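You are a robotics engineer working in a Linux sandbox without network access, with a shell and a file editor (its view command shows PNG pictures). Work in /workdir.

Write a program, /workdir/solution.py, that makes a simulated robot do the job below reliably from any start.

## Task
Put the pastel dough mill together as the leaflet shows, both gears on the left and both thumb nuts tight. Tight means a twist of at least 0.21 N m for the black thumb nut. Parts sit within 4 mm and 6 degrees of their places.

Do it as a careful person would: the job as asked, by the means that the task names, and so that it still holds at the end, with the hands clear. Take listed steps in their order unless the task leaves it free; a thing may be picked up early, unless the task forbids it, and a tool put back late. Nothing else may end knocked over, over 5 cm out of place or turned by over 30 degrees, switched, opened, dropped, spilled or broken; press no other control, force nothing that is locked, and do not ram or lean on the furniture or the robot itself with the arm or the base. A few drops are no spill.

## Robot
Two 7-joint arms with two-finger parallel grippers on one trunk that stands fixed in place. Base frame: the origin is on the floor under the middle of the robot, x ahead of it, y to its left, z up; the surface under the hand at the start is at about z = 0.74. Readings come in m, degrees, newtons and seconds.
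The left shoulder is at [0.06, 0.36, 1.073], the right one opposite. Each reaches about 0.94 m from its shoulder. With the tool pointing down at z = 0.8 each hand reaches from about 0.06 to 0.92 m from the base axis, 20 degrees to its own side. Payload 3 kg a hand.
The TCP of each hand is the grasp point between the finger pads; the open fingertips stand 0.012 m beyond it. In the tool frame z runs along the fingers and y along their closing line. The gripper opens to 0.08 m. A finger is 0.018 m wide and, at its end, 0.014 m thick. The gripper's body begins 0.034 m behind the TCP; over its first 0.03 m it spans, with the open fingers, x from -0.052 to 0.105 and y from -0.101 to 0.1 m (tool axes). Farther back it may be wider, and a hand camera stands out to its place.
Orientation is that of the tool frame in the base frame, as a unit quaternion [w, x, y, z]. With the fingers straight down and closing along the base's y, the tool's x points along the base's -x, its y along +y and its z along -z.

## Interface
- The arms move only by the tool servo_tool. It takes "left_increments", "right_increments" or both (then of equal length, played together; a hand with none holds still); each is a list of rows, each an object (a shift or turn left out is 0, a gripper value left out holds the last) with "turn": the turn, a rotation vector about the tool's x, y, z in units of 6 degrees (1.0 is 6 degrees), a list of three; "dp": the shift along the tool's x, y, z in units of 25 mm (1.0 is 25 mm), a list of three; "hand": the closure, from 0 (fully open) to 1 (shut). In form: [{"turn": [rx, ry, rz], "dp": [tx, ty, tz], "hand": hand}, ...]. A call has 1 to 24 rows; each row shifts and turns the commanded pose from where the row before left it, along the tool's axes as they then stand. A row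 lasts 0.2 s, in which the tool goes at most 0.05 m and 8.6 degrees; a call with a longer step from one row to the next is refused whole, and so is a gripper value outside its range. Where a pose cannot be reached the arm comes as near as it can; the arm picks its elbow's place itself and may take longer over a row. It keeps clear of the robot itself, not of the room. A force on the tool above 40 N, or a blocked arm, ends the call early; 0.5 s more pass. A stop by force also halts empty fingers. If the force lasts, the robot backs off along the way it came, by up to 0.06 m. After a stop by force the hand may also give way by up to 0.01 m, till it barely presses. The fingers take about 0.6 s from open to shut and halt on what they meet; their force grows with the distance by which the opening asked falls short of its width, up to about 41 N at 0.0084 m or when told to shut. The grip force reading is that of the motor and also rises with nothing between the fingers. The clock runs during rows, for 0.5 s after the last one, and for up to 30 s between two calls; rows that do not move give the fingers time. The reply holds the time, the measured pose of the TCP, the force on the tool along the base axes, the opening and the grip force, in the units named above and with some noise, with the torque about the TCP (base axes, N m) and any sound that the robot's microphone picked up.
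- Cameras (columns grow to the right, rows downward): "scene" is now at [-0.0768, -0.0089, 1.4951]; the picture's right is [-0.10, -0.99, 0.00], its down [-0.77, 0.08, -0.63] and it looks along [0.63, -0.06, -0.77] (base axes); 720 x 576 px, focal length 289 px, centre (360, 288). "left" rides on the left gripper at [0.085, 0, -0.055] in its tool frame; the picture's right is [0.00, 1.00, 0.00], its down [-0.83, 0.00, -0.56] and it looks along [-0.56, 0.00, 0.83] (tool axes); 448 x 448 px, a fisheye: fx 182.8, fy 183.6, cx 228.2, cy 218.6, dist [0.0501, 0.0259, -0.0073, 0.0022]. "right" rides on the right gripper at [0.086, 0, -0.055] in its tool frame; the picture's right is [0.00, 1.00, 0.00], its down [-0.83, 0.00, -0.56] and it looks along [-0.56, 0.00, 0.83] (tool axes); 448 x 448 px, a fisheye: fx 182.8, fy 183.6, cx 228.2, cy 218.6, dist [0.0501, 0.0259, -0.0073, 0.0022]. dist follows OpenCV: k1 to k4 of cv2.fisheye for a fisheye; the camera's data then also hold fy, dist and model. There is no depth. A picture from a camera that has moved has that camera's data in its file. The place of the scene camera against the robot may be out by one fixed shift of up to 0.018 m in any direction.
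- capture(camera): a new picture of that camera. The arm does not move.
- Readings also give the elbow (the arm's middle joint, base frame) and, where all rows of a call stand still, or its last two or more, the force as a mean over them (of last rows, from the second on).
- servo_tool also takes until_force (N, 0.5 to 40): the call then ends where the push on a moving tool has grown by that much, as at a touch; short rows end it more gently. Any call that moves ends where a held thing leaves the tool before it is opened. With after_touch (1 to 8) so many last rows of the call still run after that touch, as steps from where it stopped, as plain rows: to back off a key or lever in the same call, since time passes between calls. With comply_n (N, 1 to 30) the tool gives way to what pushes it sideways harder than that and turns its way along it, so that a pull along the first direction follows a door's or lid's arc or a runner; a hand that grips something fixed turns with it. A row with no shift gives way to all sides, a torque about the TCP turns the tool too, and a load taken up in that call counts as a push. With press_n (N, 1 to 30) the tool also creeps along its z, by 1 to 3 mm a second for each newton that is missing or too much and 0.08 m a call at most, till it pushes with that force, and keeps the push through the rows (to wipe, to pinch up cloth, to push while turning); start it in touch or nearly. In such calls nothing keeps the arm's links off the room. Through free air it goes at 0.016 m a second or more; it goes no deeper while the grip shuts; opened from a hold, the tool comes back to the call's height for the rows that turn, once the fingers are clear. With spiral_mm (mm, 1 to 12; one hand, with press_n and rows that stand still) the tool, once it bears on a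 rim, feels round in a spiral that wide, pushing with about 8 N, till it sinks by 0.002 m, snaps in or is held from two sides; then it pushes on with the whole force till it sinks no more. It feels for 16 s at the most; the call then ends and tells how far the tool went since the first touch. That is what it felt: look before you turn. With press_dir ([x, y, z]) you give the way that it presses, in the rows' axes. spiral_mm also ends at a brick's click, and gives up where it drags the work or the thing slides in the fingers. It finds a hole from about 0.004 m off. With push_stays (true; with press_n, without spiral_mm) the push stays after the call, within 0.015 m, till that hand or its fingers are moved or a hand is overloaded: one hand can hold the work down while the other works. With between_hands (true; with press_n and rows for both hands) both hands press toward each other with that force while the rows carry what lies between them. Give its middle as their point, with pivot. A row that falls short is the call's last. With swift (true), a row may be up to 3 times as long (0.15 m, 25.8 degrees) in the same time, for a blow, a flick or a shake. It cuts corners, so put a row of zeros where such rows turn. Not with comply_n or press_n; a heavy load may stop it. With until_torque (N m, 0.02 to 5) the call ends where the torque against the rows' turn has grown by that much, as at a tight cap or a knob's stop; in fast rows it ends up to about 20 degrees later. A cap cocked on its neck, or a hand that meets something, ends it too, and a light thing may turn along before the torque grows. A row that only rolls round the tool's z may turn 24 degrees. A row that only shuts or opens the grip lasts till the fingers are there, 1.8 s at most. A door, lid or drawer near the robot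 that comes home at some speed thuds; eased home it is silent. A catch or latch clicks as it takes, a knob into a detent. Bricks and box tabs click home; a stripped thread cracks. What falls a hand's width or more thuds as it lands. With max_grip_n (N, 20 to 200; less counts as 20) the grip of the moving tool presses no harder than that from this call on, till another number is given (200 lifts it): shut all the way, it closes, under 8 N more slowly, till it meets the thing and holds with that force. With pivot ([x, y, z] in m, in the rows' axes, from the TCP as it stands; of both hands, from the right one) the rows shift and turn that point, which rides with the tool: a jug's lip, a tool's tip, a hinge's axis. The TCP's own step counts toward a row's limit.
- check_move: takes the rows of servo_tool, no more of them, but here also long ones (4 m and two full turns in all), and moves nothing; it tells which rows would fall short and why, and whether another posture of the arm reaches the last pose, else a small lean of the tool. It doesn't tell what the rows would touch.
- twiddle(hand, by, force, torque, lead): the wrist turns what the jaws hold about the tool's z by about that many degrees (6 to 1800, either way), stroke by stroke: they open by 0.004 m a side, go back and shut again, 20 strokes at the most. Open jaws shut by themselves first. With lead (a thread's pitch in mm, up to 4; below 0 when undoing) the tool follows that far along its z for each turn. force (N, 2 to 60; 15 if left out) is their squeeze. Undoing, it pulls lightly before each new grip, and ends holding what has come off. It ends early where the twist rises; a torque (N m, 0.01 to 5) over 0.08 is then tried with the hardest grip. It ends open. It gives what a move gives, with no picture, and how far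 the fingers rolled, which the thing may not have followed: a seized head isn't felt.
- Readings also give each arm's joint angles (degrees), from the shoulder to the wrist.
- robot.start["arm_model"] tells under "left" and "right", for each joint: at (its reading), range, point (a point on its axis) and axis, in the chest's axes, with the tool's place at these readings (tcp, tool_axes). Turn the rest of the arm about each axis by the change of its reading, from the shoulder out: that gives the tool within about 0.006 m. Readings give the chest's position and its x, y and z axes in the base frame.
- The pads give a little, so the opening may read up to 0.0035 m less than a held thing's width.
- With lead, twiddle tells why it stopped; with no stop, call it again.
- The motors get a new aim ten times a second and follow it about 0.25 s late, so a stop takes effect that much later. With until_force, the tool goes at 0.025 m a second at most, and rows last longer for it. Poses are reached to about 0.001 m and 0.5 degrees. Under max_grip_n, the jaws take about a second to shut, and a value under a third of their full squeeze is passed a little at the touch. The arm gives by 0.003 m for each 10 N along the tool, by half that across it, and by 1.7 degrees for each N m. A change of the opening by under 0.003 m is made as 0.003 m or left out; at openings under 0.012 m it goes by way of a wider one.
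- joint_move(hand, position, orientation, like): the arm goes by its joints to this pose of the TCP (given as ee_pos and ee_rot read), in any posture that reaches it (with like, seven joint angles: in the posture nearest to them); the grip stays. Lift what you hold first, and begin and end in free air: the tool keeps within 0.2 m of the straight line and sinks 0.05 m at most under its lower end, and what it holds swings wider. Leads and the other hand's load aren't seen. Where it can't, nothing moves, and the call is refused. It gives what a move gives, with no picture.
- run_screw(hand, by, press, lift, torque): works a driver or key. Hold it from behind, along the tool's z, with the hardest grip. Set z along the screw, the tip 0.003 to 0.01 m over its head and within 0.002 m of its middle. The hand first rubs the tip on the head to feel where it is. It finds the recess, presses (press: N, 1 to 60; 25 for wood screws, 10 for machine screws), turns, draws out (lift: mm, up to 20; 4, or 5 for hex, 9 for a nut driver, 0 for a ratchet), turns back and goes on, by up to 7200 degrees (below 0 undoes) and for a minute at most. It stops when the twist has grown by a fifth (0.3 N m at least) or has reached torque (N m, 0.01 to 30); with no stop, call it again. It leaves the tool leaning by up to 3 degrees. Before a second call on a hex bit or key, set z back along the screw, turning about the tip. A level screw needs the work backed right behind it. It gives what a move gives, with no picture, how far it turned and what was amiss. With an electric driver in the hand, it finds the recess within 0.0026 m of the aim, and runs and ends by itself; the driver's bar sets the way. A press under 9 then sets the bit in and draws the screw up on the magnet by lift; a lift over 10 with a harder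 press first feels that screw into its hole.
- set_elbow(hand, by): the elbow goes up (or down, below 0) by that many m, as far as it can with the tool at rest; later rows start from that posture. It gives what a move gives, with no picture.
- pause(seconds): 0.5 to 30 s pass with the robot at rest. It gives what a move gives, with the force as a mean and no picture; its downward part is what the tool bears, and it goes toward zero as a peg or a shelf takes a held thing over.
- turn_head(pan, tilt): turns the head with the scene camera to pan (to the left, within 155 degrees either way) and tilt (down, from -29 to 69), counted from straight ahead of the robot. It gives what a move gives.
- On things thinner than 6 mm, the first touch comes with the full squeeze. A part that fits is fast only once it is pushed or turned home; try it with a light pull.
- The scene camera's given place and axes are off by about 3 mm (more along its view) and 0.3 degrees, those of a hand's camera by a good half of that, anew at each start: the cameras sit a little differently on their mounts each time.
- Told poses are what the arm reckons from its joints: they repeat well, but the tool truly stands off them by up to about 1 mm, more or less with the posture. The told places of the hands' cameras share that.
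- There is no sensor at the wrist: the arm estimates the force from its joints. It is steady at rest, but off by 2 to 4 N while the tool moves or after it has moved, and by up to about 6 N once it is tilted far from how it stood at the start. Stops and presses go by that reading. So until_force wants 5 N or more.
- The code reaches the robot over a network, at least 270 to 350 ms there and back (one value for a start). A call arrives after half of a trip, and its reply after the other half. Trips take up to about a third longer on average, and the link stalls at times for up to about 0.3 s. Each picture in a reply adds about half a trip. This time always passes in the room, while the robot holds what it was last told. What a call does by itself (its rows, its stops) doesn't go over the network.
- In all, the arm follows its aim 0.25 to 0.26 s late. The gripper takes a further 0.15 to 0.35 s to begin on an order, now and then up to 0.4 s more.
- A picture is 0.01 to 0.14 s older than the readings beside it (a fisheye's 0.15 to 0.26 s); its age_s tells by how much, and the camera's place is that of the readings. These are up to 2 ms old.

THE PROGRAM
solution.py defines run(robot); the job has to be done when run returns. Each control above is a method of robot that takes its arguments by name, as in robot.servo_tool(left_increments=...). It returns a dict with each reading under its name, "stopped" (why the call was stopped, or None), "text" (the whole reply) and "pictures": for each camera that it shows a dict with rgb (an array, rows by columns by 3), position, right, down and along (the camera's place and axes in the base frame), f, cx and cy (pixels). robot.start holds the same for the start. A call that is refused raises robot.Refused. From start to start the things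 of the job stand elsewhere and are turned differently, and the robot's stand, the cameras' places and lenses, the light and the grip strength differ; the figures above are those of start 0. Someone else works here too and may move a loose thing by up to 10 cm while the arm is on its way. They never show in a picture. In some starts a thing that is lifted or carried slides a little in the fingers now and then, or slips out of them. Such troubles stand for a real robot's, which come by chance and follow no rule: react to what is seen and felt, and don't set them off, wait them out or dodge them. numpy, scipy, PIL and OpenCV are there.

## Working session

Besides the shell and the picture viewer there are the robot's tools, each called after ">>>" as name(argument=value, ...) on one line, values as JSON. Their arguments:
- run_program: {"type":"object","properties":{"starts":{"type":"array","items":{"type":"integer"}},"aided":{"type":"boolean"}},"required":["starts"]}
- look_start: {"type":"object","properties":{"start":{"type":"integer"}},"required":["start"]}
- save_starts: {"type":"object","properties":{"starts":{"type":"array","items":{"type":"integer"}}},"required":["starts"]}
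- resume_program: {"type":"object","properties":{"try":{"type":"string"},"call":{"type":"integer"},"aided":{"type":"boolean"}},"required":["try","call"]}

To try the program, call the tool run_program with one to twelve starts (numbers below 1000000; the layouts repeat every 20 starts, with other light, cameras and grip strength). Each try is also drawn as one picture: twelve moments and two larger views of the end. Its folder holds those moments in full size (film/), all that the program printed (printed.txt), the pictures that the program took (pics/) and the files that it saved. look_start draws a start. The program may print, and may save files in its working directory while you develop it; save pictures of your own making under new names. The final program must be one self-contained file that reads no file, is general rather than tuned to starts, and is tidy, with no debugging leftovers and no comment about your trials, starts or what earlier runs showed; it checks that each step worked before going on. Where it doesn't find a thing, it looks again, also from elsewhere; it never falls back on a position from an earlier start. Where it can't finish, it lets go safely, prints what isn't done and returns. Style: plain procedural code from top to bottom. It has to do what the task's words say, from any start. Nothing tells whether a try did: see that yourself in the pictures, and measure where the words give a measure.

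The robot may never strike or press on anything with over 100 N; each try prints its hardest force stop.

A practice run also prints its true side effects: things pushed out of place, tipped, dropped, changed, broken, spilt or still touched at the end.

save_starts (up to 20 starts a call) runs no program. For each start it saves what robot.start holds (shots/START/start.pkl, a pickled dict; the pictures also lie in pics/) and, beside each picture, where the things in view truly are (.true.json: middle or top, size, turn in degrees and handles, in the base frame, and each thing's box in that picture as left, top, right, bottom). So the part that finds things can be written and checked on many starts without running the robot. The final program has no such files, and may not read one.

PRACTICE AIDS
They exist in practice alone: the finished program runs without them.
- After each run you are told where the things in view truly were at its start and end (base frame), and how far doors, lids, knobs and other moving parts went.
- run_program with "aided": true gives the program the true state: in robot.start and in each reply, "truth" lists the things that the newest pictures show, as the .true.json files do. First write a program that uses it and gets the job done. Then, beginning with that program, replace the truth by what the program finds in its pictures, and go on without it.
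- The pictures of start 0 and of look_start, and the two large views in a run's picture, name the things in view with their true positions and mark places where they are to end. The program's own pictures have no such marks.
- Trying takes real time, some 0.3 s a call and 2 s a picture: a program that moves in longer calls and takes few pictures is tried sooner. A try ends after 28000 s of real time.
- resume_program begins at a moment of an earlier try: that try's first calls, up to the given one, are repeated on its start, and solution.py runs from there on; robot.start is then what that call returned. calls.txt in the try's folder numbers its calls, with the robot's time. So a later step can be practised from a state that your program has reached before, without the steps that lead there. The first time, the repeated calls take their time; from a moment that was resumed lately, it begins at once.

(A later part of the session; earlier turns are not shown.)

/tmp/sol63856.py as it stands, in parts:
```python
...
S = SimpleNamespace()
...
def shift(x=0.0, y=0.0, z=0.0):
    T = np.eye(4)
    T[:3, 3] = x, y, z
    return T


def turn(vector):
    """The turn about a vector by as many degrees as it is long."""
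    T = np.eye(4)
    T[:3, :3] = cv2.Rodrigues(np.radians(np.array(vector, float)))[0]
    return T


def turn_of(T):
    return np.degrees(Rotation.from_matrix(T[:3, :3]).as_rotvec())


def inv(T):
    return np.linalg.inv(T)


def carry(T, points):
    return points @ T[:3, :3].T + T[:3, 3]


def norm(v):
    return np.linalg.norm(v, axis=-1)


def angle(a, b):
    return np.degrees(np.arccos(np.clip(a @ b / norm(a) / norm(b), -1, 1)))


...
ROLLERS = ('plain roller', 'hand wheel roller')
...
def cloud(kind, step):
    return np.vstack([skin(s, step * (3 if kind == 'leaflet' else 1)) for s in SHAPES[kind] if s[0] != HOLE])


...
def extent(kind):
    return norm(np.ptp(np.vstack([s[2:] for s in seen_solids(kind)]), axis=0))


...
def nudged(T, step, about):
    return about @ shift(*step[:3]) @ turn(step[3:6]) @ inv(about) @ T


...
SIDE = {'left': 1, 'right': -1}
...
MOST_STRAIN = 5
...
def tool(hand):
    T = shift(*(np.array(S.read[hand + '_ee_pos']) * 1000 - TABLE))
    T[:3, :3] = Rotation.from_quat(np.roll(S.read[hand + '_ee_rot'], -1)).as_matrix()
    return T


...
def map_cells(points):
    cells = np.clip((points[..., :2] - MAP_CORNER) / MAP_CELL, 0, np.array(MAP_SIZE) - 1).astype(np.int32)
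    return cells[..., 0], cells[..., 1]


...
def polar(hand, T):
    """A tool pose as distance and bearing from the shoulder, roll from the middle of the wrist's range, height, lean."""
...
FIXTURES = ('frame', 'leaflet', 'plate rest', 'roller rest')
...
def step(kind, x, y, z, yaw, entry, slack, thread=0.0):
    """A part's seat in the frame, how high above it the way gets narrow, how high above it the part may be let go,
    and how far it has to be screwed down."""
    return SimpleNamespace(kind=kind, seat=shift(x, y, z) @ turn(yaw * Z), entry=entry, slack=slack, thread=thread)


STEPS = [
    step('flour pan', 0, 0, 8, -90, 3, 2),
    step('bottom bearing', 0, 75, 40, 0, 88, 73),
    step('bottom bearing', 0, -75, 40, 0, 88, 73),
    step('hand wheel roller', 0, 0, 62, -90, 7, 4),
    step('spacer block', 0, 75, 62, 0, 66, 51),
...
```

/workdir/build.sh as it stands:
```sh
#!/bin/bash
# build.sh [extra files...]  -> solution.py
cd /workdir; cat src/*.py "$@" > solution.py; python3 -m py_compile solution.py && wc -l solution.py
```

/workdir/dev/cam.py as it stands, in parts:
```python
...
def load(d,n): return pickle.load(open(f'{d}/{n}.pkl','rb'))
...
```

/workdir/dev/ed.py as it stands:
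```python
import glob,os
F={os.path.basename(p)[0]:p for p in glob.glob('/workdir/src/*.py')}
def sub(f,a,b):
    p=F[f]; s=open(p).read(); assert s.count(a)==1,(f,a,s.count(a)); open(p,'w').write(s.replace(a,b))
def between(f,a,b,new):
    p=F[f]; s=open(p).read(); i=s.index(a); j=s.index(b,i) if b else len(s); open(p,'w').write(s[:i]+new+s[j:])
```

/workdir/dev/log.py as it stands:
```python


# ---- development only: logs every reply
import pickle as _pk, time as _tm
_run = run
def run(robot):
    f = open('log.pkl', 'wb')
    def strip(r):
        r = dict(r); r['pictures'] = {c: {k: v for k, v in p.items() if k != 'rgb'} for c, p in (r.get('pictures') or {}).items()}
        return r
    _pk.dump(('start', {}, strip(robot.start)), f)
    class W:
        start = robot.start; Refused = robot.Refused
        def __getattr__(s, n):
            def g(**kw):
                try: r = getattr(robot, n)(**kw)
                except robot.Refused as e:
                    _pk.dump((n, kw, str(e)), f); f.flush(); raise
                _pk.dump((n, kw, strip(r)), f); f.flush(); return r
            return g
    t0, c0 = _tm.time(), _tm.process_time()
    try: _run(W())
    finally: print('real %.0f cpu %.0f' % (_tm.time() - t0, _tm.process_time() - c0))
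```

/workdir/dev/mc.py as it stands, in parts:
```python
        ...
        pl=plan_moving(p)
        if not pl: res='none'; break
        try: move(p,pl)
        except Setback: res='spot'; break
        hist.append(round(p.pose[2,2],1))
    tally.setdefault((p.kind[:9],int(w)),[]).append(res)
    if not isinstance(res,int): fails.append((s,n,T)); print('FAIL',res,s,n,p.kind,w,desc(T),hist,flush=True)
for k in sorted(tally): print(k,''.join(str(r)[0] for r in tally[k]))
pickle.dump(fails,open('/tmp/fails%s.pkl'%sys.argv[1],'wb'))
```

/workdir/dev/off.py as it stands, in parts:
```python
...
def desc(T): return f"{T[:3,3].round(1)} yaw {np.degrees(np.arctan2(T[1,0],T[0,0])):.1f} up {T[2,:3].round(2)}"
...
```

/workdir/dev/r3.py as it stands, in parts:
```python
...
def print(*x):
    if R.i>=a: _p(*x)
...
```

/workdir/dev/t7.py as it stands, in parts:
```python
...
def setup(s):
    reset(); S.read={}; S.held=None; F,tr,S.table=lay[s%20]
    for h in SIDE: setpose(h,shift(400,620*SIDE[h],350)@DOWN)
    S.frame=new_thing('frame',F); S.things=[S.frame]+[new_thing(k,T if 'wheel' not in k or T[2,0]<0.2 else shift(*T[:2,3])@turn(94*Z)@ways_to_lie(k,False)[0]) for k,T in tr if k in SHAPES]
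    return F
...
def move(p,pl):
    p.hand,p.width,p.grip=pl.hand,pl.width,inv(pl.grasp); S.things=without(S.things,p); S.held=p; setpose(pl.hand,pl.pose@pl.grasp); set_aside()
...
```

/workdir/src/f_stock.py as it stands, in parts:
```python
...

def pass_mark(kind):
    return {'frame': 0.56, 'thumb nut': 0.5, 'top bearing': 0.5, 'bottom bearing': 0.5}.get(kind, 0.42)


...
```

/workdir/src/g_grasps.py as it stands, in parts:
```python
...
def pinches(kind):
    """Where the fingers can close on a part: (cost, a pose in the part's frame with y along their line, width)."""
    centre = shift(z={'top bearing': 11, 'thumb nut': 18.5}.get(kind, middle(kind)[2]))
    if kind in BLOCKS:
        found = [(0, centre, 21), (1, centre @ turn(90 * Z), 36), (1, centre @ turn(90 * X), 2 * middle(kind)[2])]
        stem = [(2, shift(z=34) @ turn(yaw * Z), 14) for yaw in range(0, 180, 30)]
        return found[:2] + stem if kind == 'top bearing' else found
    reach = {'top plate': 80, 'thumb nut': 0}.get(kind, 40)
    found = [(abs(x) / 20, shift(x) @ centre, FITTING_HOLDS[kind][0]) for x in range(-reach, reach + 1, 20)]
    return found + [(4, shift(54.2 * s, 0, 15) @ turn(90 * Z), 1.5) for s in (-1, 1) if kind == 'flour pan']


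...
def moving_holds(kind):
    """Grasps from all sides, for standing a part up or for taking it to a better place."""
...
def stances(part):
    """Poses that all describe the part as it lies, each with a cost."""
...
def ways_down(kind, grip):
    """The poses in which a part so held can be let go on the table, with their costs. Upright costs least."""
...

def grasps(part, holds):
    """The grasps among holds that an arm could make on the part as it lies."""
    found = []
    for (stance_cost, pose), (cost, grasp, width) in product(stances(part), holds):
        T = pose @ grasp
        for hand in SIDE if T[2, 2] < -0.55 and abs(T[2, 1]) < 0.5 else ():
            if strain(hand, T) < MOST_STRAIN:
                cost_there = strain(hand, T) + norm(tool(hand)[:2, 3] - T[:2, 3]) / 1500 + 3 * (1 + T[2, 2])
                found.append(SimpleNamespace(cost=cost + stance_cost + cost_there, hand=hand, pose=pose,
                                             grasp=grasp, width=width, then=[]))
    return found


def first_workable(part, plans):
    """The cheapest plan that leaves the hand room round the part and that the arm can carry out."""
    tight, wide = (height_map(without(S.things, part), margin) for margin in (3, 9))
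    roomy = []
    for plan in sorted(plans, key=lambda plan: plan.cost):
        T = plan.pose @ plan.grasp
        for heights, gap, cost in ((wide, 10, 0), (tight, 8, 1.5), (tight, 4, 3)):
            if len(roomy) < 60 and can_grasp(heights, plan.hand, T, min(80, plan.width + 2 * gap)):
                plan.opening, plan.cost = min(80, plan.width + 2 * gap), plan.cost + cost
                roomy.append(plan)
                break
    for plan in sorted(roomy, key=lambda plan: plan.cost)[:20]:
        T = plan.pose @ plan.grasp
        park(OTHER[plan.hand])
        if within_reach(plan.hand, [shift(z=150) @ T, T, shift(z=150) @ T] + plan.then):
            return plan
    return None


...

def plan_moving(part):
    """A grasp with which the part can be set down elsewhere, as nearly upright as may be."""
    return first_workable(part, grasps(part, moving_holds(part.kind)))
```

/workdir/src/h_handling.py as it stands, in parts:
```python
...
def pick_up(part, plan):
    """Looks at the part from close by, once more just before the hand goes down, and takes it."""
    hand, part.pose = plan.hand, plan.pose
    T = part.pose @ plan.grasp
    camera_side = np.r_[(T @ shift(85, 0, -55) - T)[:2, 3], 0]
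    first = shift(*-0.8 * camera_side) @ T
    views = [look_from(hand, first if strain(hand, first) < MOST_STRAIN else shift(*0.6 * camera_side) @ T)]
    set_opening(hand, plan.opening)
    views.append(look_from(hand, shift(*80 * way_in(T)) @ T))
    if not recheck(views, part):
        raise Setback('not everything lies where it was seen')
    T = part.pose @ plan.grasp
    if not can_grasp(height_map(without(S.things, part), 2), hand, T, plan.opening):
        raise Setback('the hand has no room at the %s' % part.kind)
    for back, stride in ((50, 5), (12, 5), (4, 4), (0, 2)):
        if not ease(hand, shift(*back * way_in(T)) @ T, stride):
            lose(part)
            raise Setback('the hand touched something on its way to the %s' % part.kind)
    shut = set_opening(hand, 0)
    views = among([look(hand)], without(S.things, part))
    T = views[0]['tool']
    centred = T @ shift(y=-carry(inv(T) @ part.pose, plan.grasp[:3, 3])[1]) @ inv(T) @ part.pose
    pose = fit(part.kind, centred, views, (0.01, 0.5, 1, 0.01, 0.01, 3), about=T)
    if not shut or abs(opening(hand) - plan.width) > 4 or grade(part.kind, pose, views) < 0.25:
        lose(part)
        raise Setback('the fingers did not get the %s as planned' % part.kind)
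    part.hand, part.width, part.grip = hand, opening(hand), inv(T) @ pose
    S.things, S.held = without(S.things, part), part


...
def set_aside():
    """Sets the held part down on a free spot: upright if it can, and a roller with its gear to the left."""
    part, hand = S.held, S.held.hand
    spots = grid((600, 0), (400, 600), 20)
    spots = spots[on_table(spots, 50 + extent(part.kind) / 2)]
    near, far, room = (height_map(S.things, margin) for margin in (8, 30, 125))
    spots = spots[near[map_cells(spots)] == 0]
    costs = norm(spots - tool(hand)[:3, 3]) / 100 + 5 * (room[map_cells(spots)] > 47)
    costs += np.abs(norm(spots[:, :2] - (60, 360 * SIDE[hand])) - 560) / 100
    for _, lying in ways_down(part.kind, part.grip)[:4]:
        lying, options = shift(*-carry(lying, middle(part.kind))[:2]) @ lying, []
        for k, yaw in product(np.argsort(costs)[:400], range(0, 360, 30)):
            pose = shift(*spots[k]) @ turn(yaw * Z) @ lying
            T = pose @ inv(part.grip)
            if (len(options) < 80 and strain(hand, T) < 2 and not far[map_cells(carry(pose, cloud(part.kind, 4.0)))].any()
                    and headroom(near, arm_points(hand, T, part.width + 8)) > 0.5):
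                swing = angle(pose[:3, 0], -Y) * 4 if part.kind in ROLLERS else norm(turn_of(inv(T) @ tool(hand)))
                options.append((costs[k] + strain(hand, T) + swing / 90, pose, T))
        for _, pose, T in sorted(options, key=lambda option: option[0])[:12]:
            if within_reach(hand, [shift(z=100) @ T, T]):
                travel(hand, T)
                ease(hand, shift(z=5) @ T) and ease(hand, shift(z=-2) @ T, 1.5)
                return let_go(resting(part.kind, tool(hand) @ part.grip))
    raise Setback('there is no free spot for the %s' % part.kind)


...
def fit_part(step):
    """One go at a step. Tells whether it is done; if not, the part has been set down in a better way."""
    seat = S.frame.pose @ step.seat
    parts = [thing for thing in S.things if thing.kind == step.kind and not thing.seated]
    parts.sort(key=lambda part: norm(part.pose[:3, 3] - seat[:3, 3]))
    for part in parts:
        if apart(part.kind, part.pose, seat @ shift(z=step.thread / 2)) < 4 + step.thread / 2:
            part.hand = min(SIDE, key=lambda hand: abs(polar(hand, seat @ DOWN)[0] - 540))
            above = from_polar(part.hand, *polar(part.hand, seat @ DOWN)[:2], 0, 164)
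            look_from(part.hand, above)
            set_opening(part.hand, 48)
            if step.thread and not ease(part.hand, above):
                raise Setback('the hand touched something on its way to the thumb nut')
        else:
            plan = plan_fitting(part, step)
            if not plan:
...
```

```bash
cd /workdir && python3 - <<'E'
exec(open('/workdir/dev/ed.py').read())
sub('h',"""                swing = angle(pose[:3, 0], -Y) * 4 if part.kind in ROLLERS else norm(turn_of(inv(T) @ tool(hand)))
                options.append((costs[k] + strain(hand, T) + swing / 90, pose, T))
""","""                askew = angle(pose[:3, 0], -Y) if part.kind in ROLLERS else abs(abs(polar(hand, T)[2]) - 45)
                options.append((costs[k] + strain(hand, T) + askew / 22, pose, T))
""")
sub('h','"""Sets the held part down on a free spot: upright if it can, and a roller with its gear to the left."""','''"""Sets the held part down on a free spot, upright if it can, and turned so that it is easy to take again."""''')
between('g',"def grasps(part, holds):","def first_workable",'''def spun(T, centre, yaw):
    return nudged(T, yaw * np.eye(6)[5], shift(*centre))


def grasps(part, holds, skew=0):
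    """The grasps among holds that an arm could make on the part as it lies. With a skew, the fingers come down
    that many degrees off square, and turn the part as they shut."""
    found, places = [], {hand: tool(hand)[:2, 3] for hand in SIDE}
    for (stance_cost, pose), (cost, grasp, width) in product(stances(part), holds):
        T = pose @ grasp
        if T[2, 2] < -0.55 and abs(T[2, 1]) < 0.5:
            T = spun(T, T[:3, 3], skew)
            for hand, effort in ((hand, strain(hand, T)) for hand in SIDE):
                cost_there = effort + norm(places[hand] - T[:2, 3]) / 1500 + 3 * (1 + T[2, 2])
                found += [SimpleNamespace(cost=cost + stance_cost + cost_there, hand=hand, pose=pose, skew=skew,
                                          grasp=inv(pose) @ T if skew else grasp, width=width, then=[])] * (effort < MOST_STRAIN)
    return found


'''.replace("* (effort < MOST_STRAIN)","* bool(effort < MOST_STRAIN)"))
sub('g',"""        for heights, gap, cost in ((wide, 10, 0), (tight, 8, 1.5), (tight, 4, 3)):
""","""        for heights, gap, cost in ((wide, 10, 0), (tight, 8, 1.5), (tight, 4, 3))[:2 if plan.skew else 3]:
""")
between('g',"def plan_moving",None,'''def plan_moving(part):
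    """A grasp with which the part can be set down elsewhere, as nearly upright as may be."""
    for skew in (0, 12, -12) if extent(part.kind) > 100 else (0, 12, -12, 24, -24):
        plan = first_workable(part, grasps(part, moving_holds(part.kind), skew))
        if plan:
            return plan
    return None
''')
sub('h',"""    centred = T @ shift(y=-carry(inv(T) @ part.pose, plan.grasp[:3, 3])[1]) @ inv(T) @ part.pose
""","""    squared = spun(part.pose, T[:3, 3], plan.skew)
    centred = T @ shift(y=-carry(inv(T) @ squared, plan.grasp[:3, 3])[1]) @ inv(T) @ squared
""")
sub('h',"""    for part in parts:
        plan = plan_moving(part)
""","""    loose = [thing for thing in S.things if not thing.seated and thing.kind not in FIXTURES + (step.kind,)]
    in_the_way = [thing for part in parts for thing in loose if gap(part, thing) < 90]
    for part in parts + sorted(in_the_way, key=lambda thing: -carry(thing.pose, cloud(thing.kind, 4.0))[:, 2].max()):
        plan = plan_moving(part)
""")
sub('f',"def pass_mark","""def gap(thing, other):
    a, b = (carry(each.pose, cloud(each.kind, 12.0))[:, :2] for each in (thing, other))
    return norm(a[:, None] - b).min()


def pass_mark""")
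s=open(F['g']).read(); s=s.replace("for heights, gap, cost in","for heights, play, cost in").replace("2 * gap","2 * play"); open(F['g'],'w').write(s)
s=open('/workdir/dev/mc.py').read()
s=s.replace("""        if not pl: res='none'; break
        try: move(p,pl)""","""        q=p
        if not pl:
            for q in sorted([t for t in S.things if t is not p and not t.seated and t.kind not in FIXTURES and gap(p,t)<90],key=lambda thing: -carry(thing.pose, cloud(thing.kind, 4.0))[:, 2].max()):
                pl=plan_moving(q)
                if pl: print('  blocker',q.kind,'for',p.kind); break
        if not pl: res='none'; break
        if pl.skew: print('  skew',pl.skew,p.kind); pl.grasp=inv(spun(pl.pose,(pl.pose@pl.grasp)[:3,3],pl.skew))@pl.pose@pl.grasp
        try: move(q,pl)""").replace("hist.append(round(p.pose[2,2],1))","hist.append(float(round(p.pose[2,2],1)))").replace("for k in sorted(tally): print(k,''.join(str(r)[0] for r in tally[k]))","print(*[k[0][:5]+str(k[1])+':'+''.join(str(r)[0] for r in tally[k]) for k in sorted(tally)])")
open('/workdir/dev/mc.py','w').write(s)
E
python3 dev/mc.py 1 520 > /tmp/o1 & python3 dev/mc.py 2 520 > /tmp/o2; wait; cat /tmp/o1 /tmp/o2
```

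```text
FAIL None 4 10 thumb nut 2 [ 385.1 -149.9   25. ] yaw -111.0 up [-0.  0. -1.] [-0.2, 0.0, 0.0, 0.0, 0.0]
FAIL None 7 1 bottom bearing 3 [544.2 204.9  22. ] yaw 11.6 up [-0.  0. -1.] [-0.2, 0.0, 0.0, 0.0, 0.0]
  skew 12 plain roller
FAIL None 14 10 thumb nut 2 [ 293.7 -285.1   25. ] yaw -172.2 up [-0.  0. -1.] [-0.2, 0.0, 0.0, 0.0, 0.0]
FAIL None 14 2 bottom bearing 3 [412.3 219.9  22. ] yaw 95.9 up [-0.  0. -1.] [-0.2, 0.0, 0.0, 0.0, 0.0]
  skew 12 bottom bearing
  skew -12 bottom bearing
FAIL None 16 2 bottom bearing 1 [435.5 394.   18. ] yaw -58.7 up [-1.  0.  0.] [0.0, 0.0, 0.0, 0.0, 0.0]
  skew 12 bottom bearing
FAIL none 5 8 top bearing 3 [659.2 224.8  30.4] yaw -119.8 up [-0.82  0.   -0.57] []
botto0:0000000000000000100001 botto1:1112222421221N1 botto2:113122 botto3:42N32223N23 flour0:0000000000 flour1:111111111 flour2:11111111 flour3:22222 hand 0:000000000010000001000001000010 plain0:0000100100001000000101001 space0:1000001000010000010000100000 space1:11111 space2:1121111111111111112112 thumb0:00000010000000000001000001000 thumb1:11111111121111211111 thumb2:3N3333333N333 top b0:00000000000000100000 top b1:2111211121 top b2:1121 top b3:222n top b4:3211111 top b5:2222 top p0:0000000
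  skew 24 spacer block
FAIL None 16 1 bottom bearing 3 [384.  359.1  22. ] yaw -80.2 up [-0.  0. -1.] [-0.2, 0.0, 0.0, 0.0, 0.0]
FAIL None 3 2 bottom bearing 2 [576.2 310.2  10.5] yaw 14.5 up [0. 1. 0.] [0.0, 0.0, 0.0, 0.0, 0.0]
FAIL None 5 10 thumb nut 2 [290.  -81.3  25. ] yaw -162.5 up [-0.  0. -1.] [-0.2, 0.0, 0.0, 0.0, 0.0]
FAIL None 3 1 bottom bearing 2 [598.9 -73.6  10.5] yaw -160.9 up [0. 1. 0.] [0.0, 0.0, 0.0, 0.0, 0.0]
FAIL None 0 11 thumb nut 2 [ 416.4 -376.4   25. ] yaw 86.3 up [-0.  0. -1.] [-0.2, 0.0, 0.0, 0.0, 0.0]
FAIL None 11 2 bottom bearing 2 [691.6 139.2  10.5] yaw -14.4 up [0. 1. 0.] [0.0, 0.0, 0.0, 0.0, 1.0]
FAIL None 4 1 bottom bearing 2 [639.2   2.8  10.5] yaw 54.4 up [0. 1. 0.] [0.0, 0.0, 0.0, 0.0, 0.0]
FAIL None 14 11 thumb nut 2 [ 270.7 -233.3   25. ] yaw 56.1 up [-0.  0. -1.] [-0.2, 0.0, 0.0, 0.0, 0.0]
FAIL None 3 7 top bearing 4 [617.8 -41.3  14.4] yaw 141.5 up [ 0.    0.98 -0.17] [0.0, 0.0, 0.0, 0.0, 1.0]
FAIL None 14 10 thumb nut 1 [ 325.9 -164.1   15.4] yaw 54.8 up [0. 1. 0.] [0.0, 0.0, 0.0, 0.0, 0.0]
  blocker hand wheel roller for flour pan
  blocker hand wheel roller for flour pan
  blocker hand wheel roller for flour pan
  blocker hand wheel roller for flour pan
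  blocker hand wheel roller for flour pan
FAIL None 14 0 flour pan 2 [ 588.2 -139.4   28. ] yaw -144.7 up [0. 1. 0.] [0.0, 0.0, 0.0, 0.0, 0.0]
  skew 12 top bearing
FAIL None 14 0 flour pan 2 [647.  -73.8  28. ] yaw 165.6 up [0. 1. 0.] [-0.0, -0.0, -0.0, -0.0, -0.0]
botto0:00000000101100 botto1:11121112 botto2:2N2N12NN1122 botto3:23222N22 flour0:00000000000001 flour1:11111 flour2:1111111NN flour3:2 hand 0:00000000010000000011100000000 plain0:00000000000000001000 space0:000000001000000000001000 space1:21221112111111 space2:1111111111112 thumb0:0000000000010000000000010000 thumb1:1112111112N21 thumb2:33333N33N33N34333 top b0:000000000000000000000 top b1:1111 top b2:323211 top b3:222 top b4:2112N31 top b5:2223322 top p0:000
```

```bash
cd /workdir && cat > /tmp/a.py <<'E'
__name__='x'
exec(open('/workdir/dev/t7.py').read())
fails=pickle.load(open('/tmp/fails2.pkl','rb'))
for s,n,T in [fails[i] for i in (1,9,10)]:
    F=setup(s)
    for st in STEPS[:n]:
        p=[t for t in S.things if t.kind==st.kind and not t.seated][0]; p.pose=F@st.seat; p.seated=True
    st=STEPS[n]; p=[t for t in S.things if t.kind==st.kind and not t.seated][0]; p.pose=T
    for go in range(3):
        G=sorted(grasps(p,moving_holds(p.kind)),key=lambda g:g.cost)
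        print(p.kind,desc(p.pose),[(g.hand[0],round(g.cost,1),polar(g.hand,g.pose@g.grasp)[[2,4,5]].round()) for g in G[:3]])
        pl=plan_moving(p)
        if not pl: break
        print('   chosen',pl.hand,round(pl.cost,1),pl.width,polar(pl.hand,pl.pose@pl.grasp).round(),[(round(c,1),round(P[2,2],1),round(angle(-Z,(P@pl.grasp)[:3,2]))) for c,P in ways_down(p.kind,inv(pl.grasp))[:4]])
        move(p,pl)
E
python3 /tmp/a.py | sed 's/np.float64//g'
```

```text
bottom bearing [576.2 310.2  10.5] yaw 14.5 up [0. 1. 0.] [('l', (4.3), array([-23.,  48.,  12.])), ('l', (4.3), array([-23.,  48.,  12.])), ('l', (4.7), array([-23.,  48.,  12.]))]
   chosen left 11.7 22.0 [ 522.   -7. -114.   14.   -0.    0.] [((10.0), (0.0), 0), ((11.0), (0.0), 6), ((11.0), (0.0), 6), ((12.0), (0.0), 12)]
bottom bearing [569.  300.   10.5] yaw -90.0 up [ 0. -1.  0.] [('l', (3.5), array([-128.,   -0.,   50.])), ('l', (3.5), array([-128.,   -0.,   50.])), ('l', (3.5), array([-129.,   -0.,   42.]))]
   chosen left 11.5 22.0 [523.  -7. -38.  15.  -0.   0.] [((10.0), (0.0), 0), ((11.0), (0.0), 6), ((11.0), (0.0), 6), ((12.0), (0.0), 12)]
bottom bearing [569.  300.   10.5] yaw -90.0 up [ 0. -1.  0.] [('l', (3.5), array([-128.,   -0.,   50.])), ('l', (3.5), array([-128.,   -0.,   50.])), ('l', (3.5), array([-129.,   -0.,   42.]))]
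   chosen left 11.5 22.0 [523.  -7. -38.  15.  -0.   0.] [((10.0), (0.0), 0), ((11.0), (0.0), 6), ((11.0), (0.0), 6), ((12.0), (0.0), 12)]
thumb nut [ 325.9 -164.1   15.4] yaw 54.8 up [0. 1. 0.] [('r', (1.1), array([66., 24., 34.])), ('r', (1.1), array([66., 24., 34.])), ('r', (1.4), array([66., 29., 41.]))]
   chosen left 10.6 31 [ 604.  -62. -108.   15.   -8.  -11.] [((10.0), (0.0), 14), ((11.0), (-0.1), 8), ((11.0), (0.1), 20), ((12.0), (-0.2), 2)]
thumb nut [ 289.2 -186.2   15.4] yaw -174.6 up [1. 0. 0.] [('l', (0.8), array([-40., -21.,  36.])), ('l', (0.8), array([-40., -21.,  36.])), ('l', (1.1), array([-40., -25.,  43.]))]
   chosen left 10.0 31 [590. -65. -40.  15.  -1.   2.] [((10.0), (0.0), 2), ((11.0), (-0.1), 8), ((11.0), (0.1), 4), ((12.0), (-0.2), 14)]
thumb nut [ 289.2 -186.2   15.4] yaw 159.8 up [1. 0. 0.] [('l', (0.8), array([-40., -21.,  36.])), ('l', (0.8), array([-40., -21.,  36.])), ('l', (1.1), array([-40., -25.,  43.]))]
   chosen left 10.0 31 [590. -65. -40.  15.  -1.   2.] [((10.0), (0.0), 2), ((11.0), (-0.1), 8), ((11.0), (0.1), 4), ((12.0), (-0.2), 14)]
flour pan [ 588.2 -139.4   28. ] yaw -144.7 up [0. 1. 0.] [('l', (5.8), array([ 29., -34., -24.])), ('l', (5.8), array([ 29., -34., -24.])), ('l', (5.8), array([ 38., -34., -24.]))]
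```

```bash
cd /workdir && python3 - <<'E'
exec(open('/workdir/dev/ed.py').read())
sub('h',"5 * (room[map_cells(spots)] > 47)","4 * (room[map_cells(spots)] > 0) + 4 * (room[map_cells(spots)] > 47)")
sub('h',"(8, 30, 125))","(8, 30, 135))")
sub('g',"""    return found + [(4, shift(54.2 * s, 0, 15) @ turn(90 * Z), 1.5) for s in (-1, 1) if kind == 'flour pan']
""","""    if kind == 'flour pan':
        found += [(4, shift(54.2 * s, 0, 15) @ turn(90 * Z), 1.5) for s in (-1, 1)]
        found += [(4, shift(0, 22 * s, 11) @ turn(90 * X), 22) for s in (-1, 1)]
    return found
""")
E
python3 dev/mc.py 1 420 > /tmp/o1 & python3 dev/mc.py 2 420 > /tmp/o2; wait; cat /tmp/o1 /tmp/o2; ./build.sh dev/log.py
```

```text
  skew 12 plain roller
FAIL None 14 10 thumb nut 2 [ 293.7 -285.1   25. ] yaw -172.2 up [-0.  0. -1.] [-0.2, 0.0, 0.0, 0.0, 0.0]
  skew 12 bottom bearing
  skew -12 bottom bearing
botto0:00000000000000001 botto1:111222222122 botto2:1121 botto3:323322233 flour0:000000000 flour1:1111111 flour2:1111111 flour3:22222 hand 0:00000000001000000 plain0:0000100100001000000101 space0:1000001000010000010 space1:1111 space2:112111111111111111 thumb0:0000001000000000000100 thumb1:1111111112111121 thumb2:333333333N3 top b0:000000000000001 top b1:21112111 top b2:11 top b3:22 top b4:221111 top b5:22 top p0:00000
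  skew 24 spacer block
FAIL None 14 11 thumb nut 2 [ 270.7 -233.3   25. ] yaw 56.1 up [-0.  0. -1.] [-0.2, 0.0, 0.0, 0.0, 0.0]
botto0:00000000101 botto1:1112111 botto2:22221222112 botto3:2222232 flour0:000000000000 flour1:11111 flour2:1111111 flour3:2 hand 0:000000000100000000111000000 plain0:000000000000000010 space0:000000001000000000 space1:21221112111 space2:1111111111 thumb0:000000000001000000000001 thumb1:111211111222 thumb2:33333333333N343 top b0:000000000000000 top b1:11 top b2:2222 top b3:222 top b4:21122 top b5:222222 top p0:000
1426 solution.py
```

```bash
cd /workdir && sed -i 's/(1,9,10)/(0,)/' /tmp/a.py && python3 /tmp/a.py | sed 's/np.float64//g'
```

```text
thumb nut [ 270.7 -233.3   25. ] yaw 56.1 up [-0.  0. -1.] [('r', (11.7), array([115.,  -8.,  43.])), ('r', (11.7), array([115.,  -8.,  43.])), ('r', (11.9), array([100.,   3.,  44.]))]
   chosen left 14.3 31 [624. -70.  36.  16. -27.  -5.] [((12.0), (-0.2), 50), ((20.0), (-1.0), 28), ((20.0), (-1.0), 28), ((20.0), (-1.0), 28)]
thumb nut [ 289.4 -246.1   20.3] yaw -150.0 up [-0.98 -0.   -0.21] [('l', (1.2), array([-37., -27.,  47.])), ('l', (1.2), array([-37., -27.,  47.])), ('l', (1.7), array([-38., -27.,  47.]))]
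   chosen left 10.0 31 [645. -68. -37.  16.   1.  -2.] [((10.0), (0.0), 14), ((11.0), (-0.1), 8), ((11.0), (0.1), 20), ((12.0), (-0.2), 2)]
thumb nut [ 289.2 -246.2   15.4] yaw -174.6 up [1. 0. 0.] [('l', (0.8), array([-37., -21.,  36.])), ('l', (0.8), array([-37., -21.,  36.])), ('l', (1.1), array([-37., -25.,  43.]))]
   chosen left 10.0 31 [645. -68. -37.  15.  -1.   2.] [((10.0), (0.0), 2), ((11.0), (-0.1), 8), ((11.0), (0.1), 4), ((12.0), (-0.2), 14)]
```

```bash
cd /workdir && python3 - <<'E'
exec(open('/workdir/dev/ed.py').read())
sub('h',"costs = norm(spots - tool(hand)[:3, 3]) / 100 + 4 * (room[map_cells(spots)] > 0) + 4 * (room[map_cells(spots)] > 47)\n",
"costs = 4.0 * (room[map_cells(spots)] > 0) + 4 * (room[map_cells(spots)] > 47)\n    costs += np.abs(norm(spots[:, :2] - tool(hand)[:2, 3]) - 100) / 50\n")
E
./build.sh dev/log.py
```

```text
1427 solution.py
```

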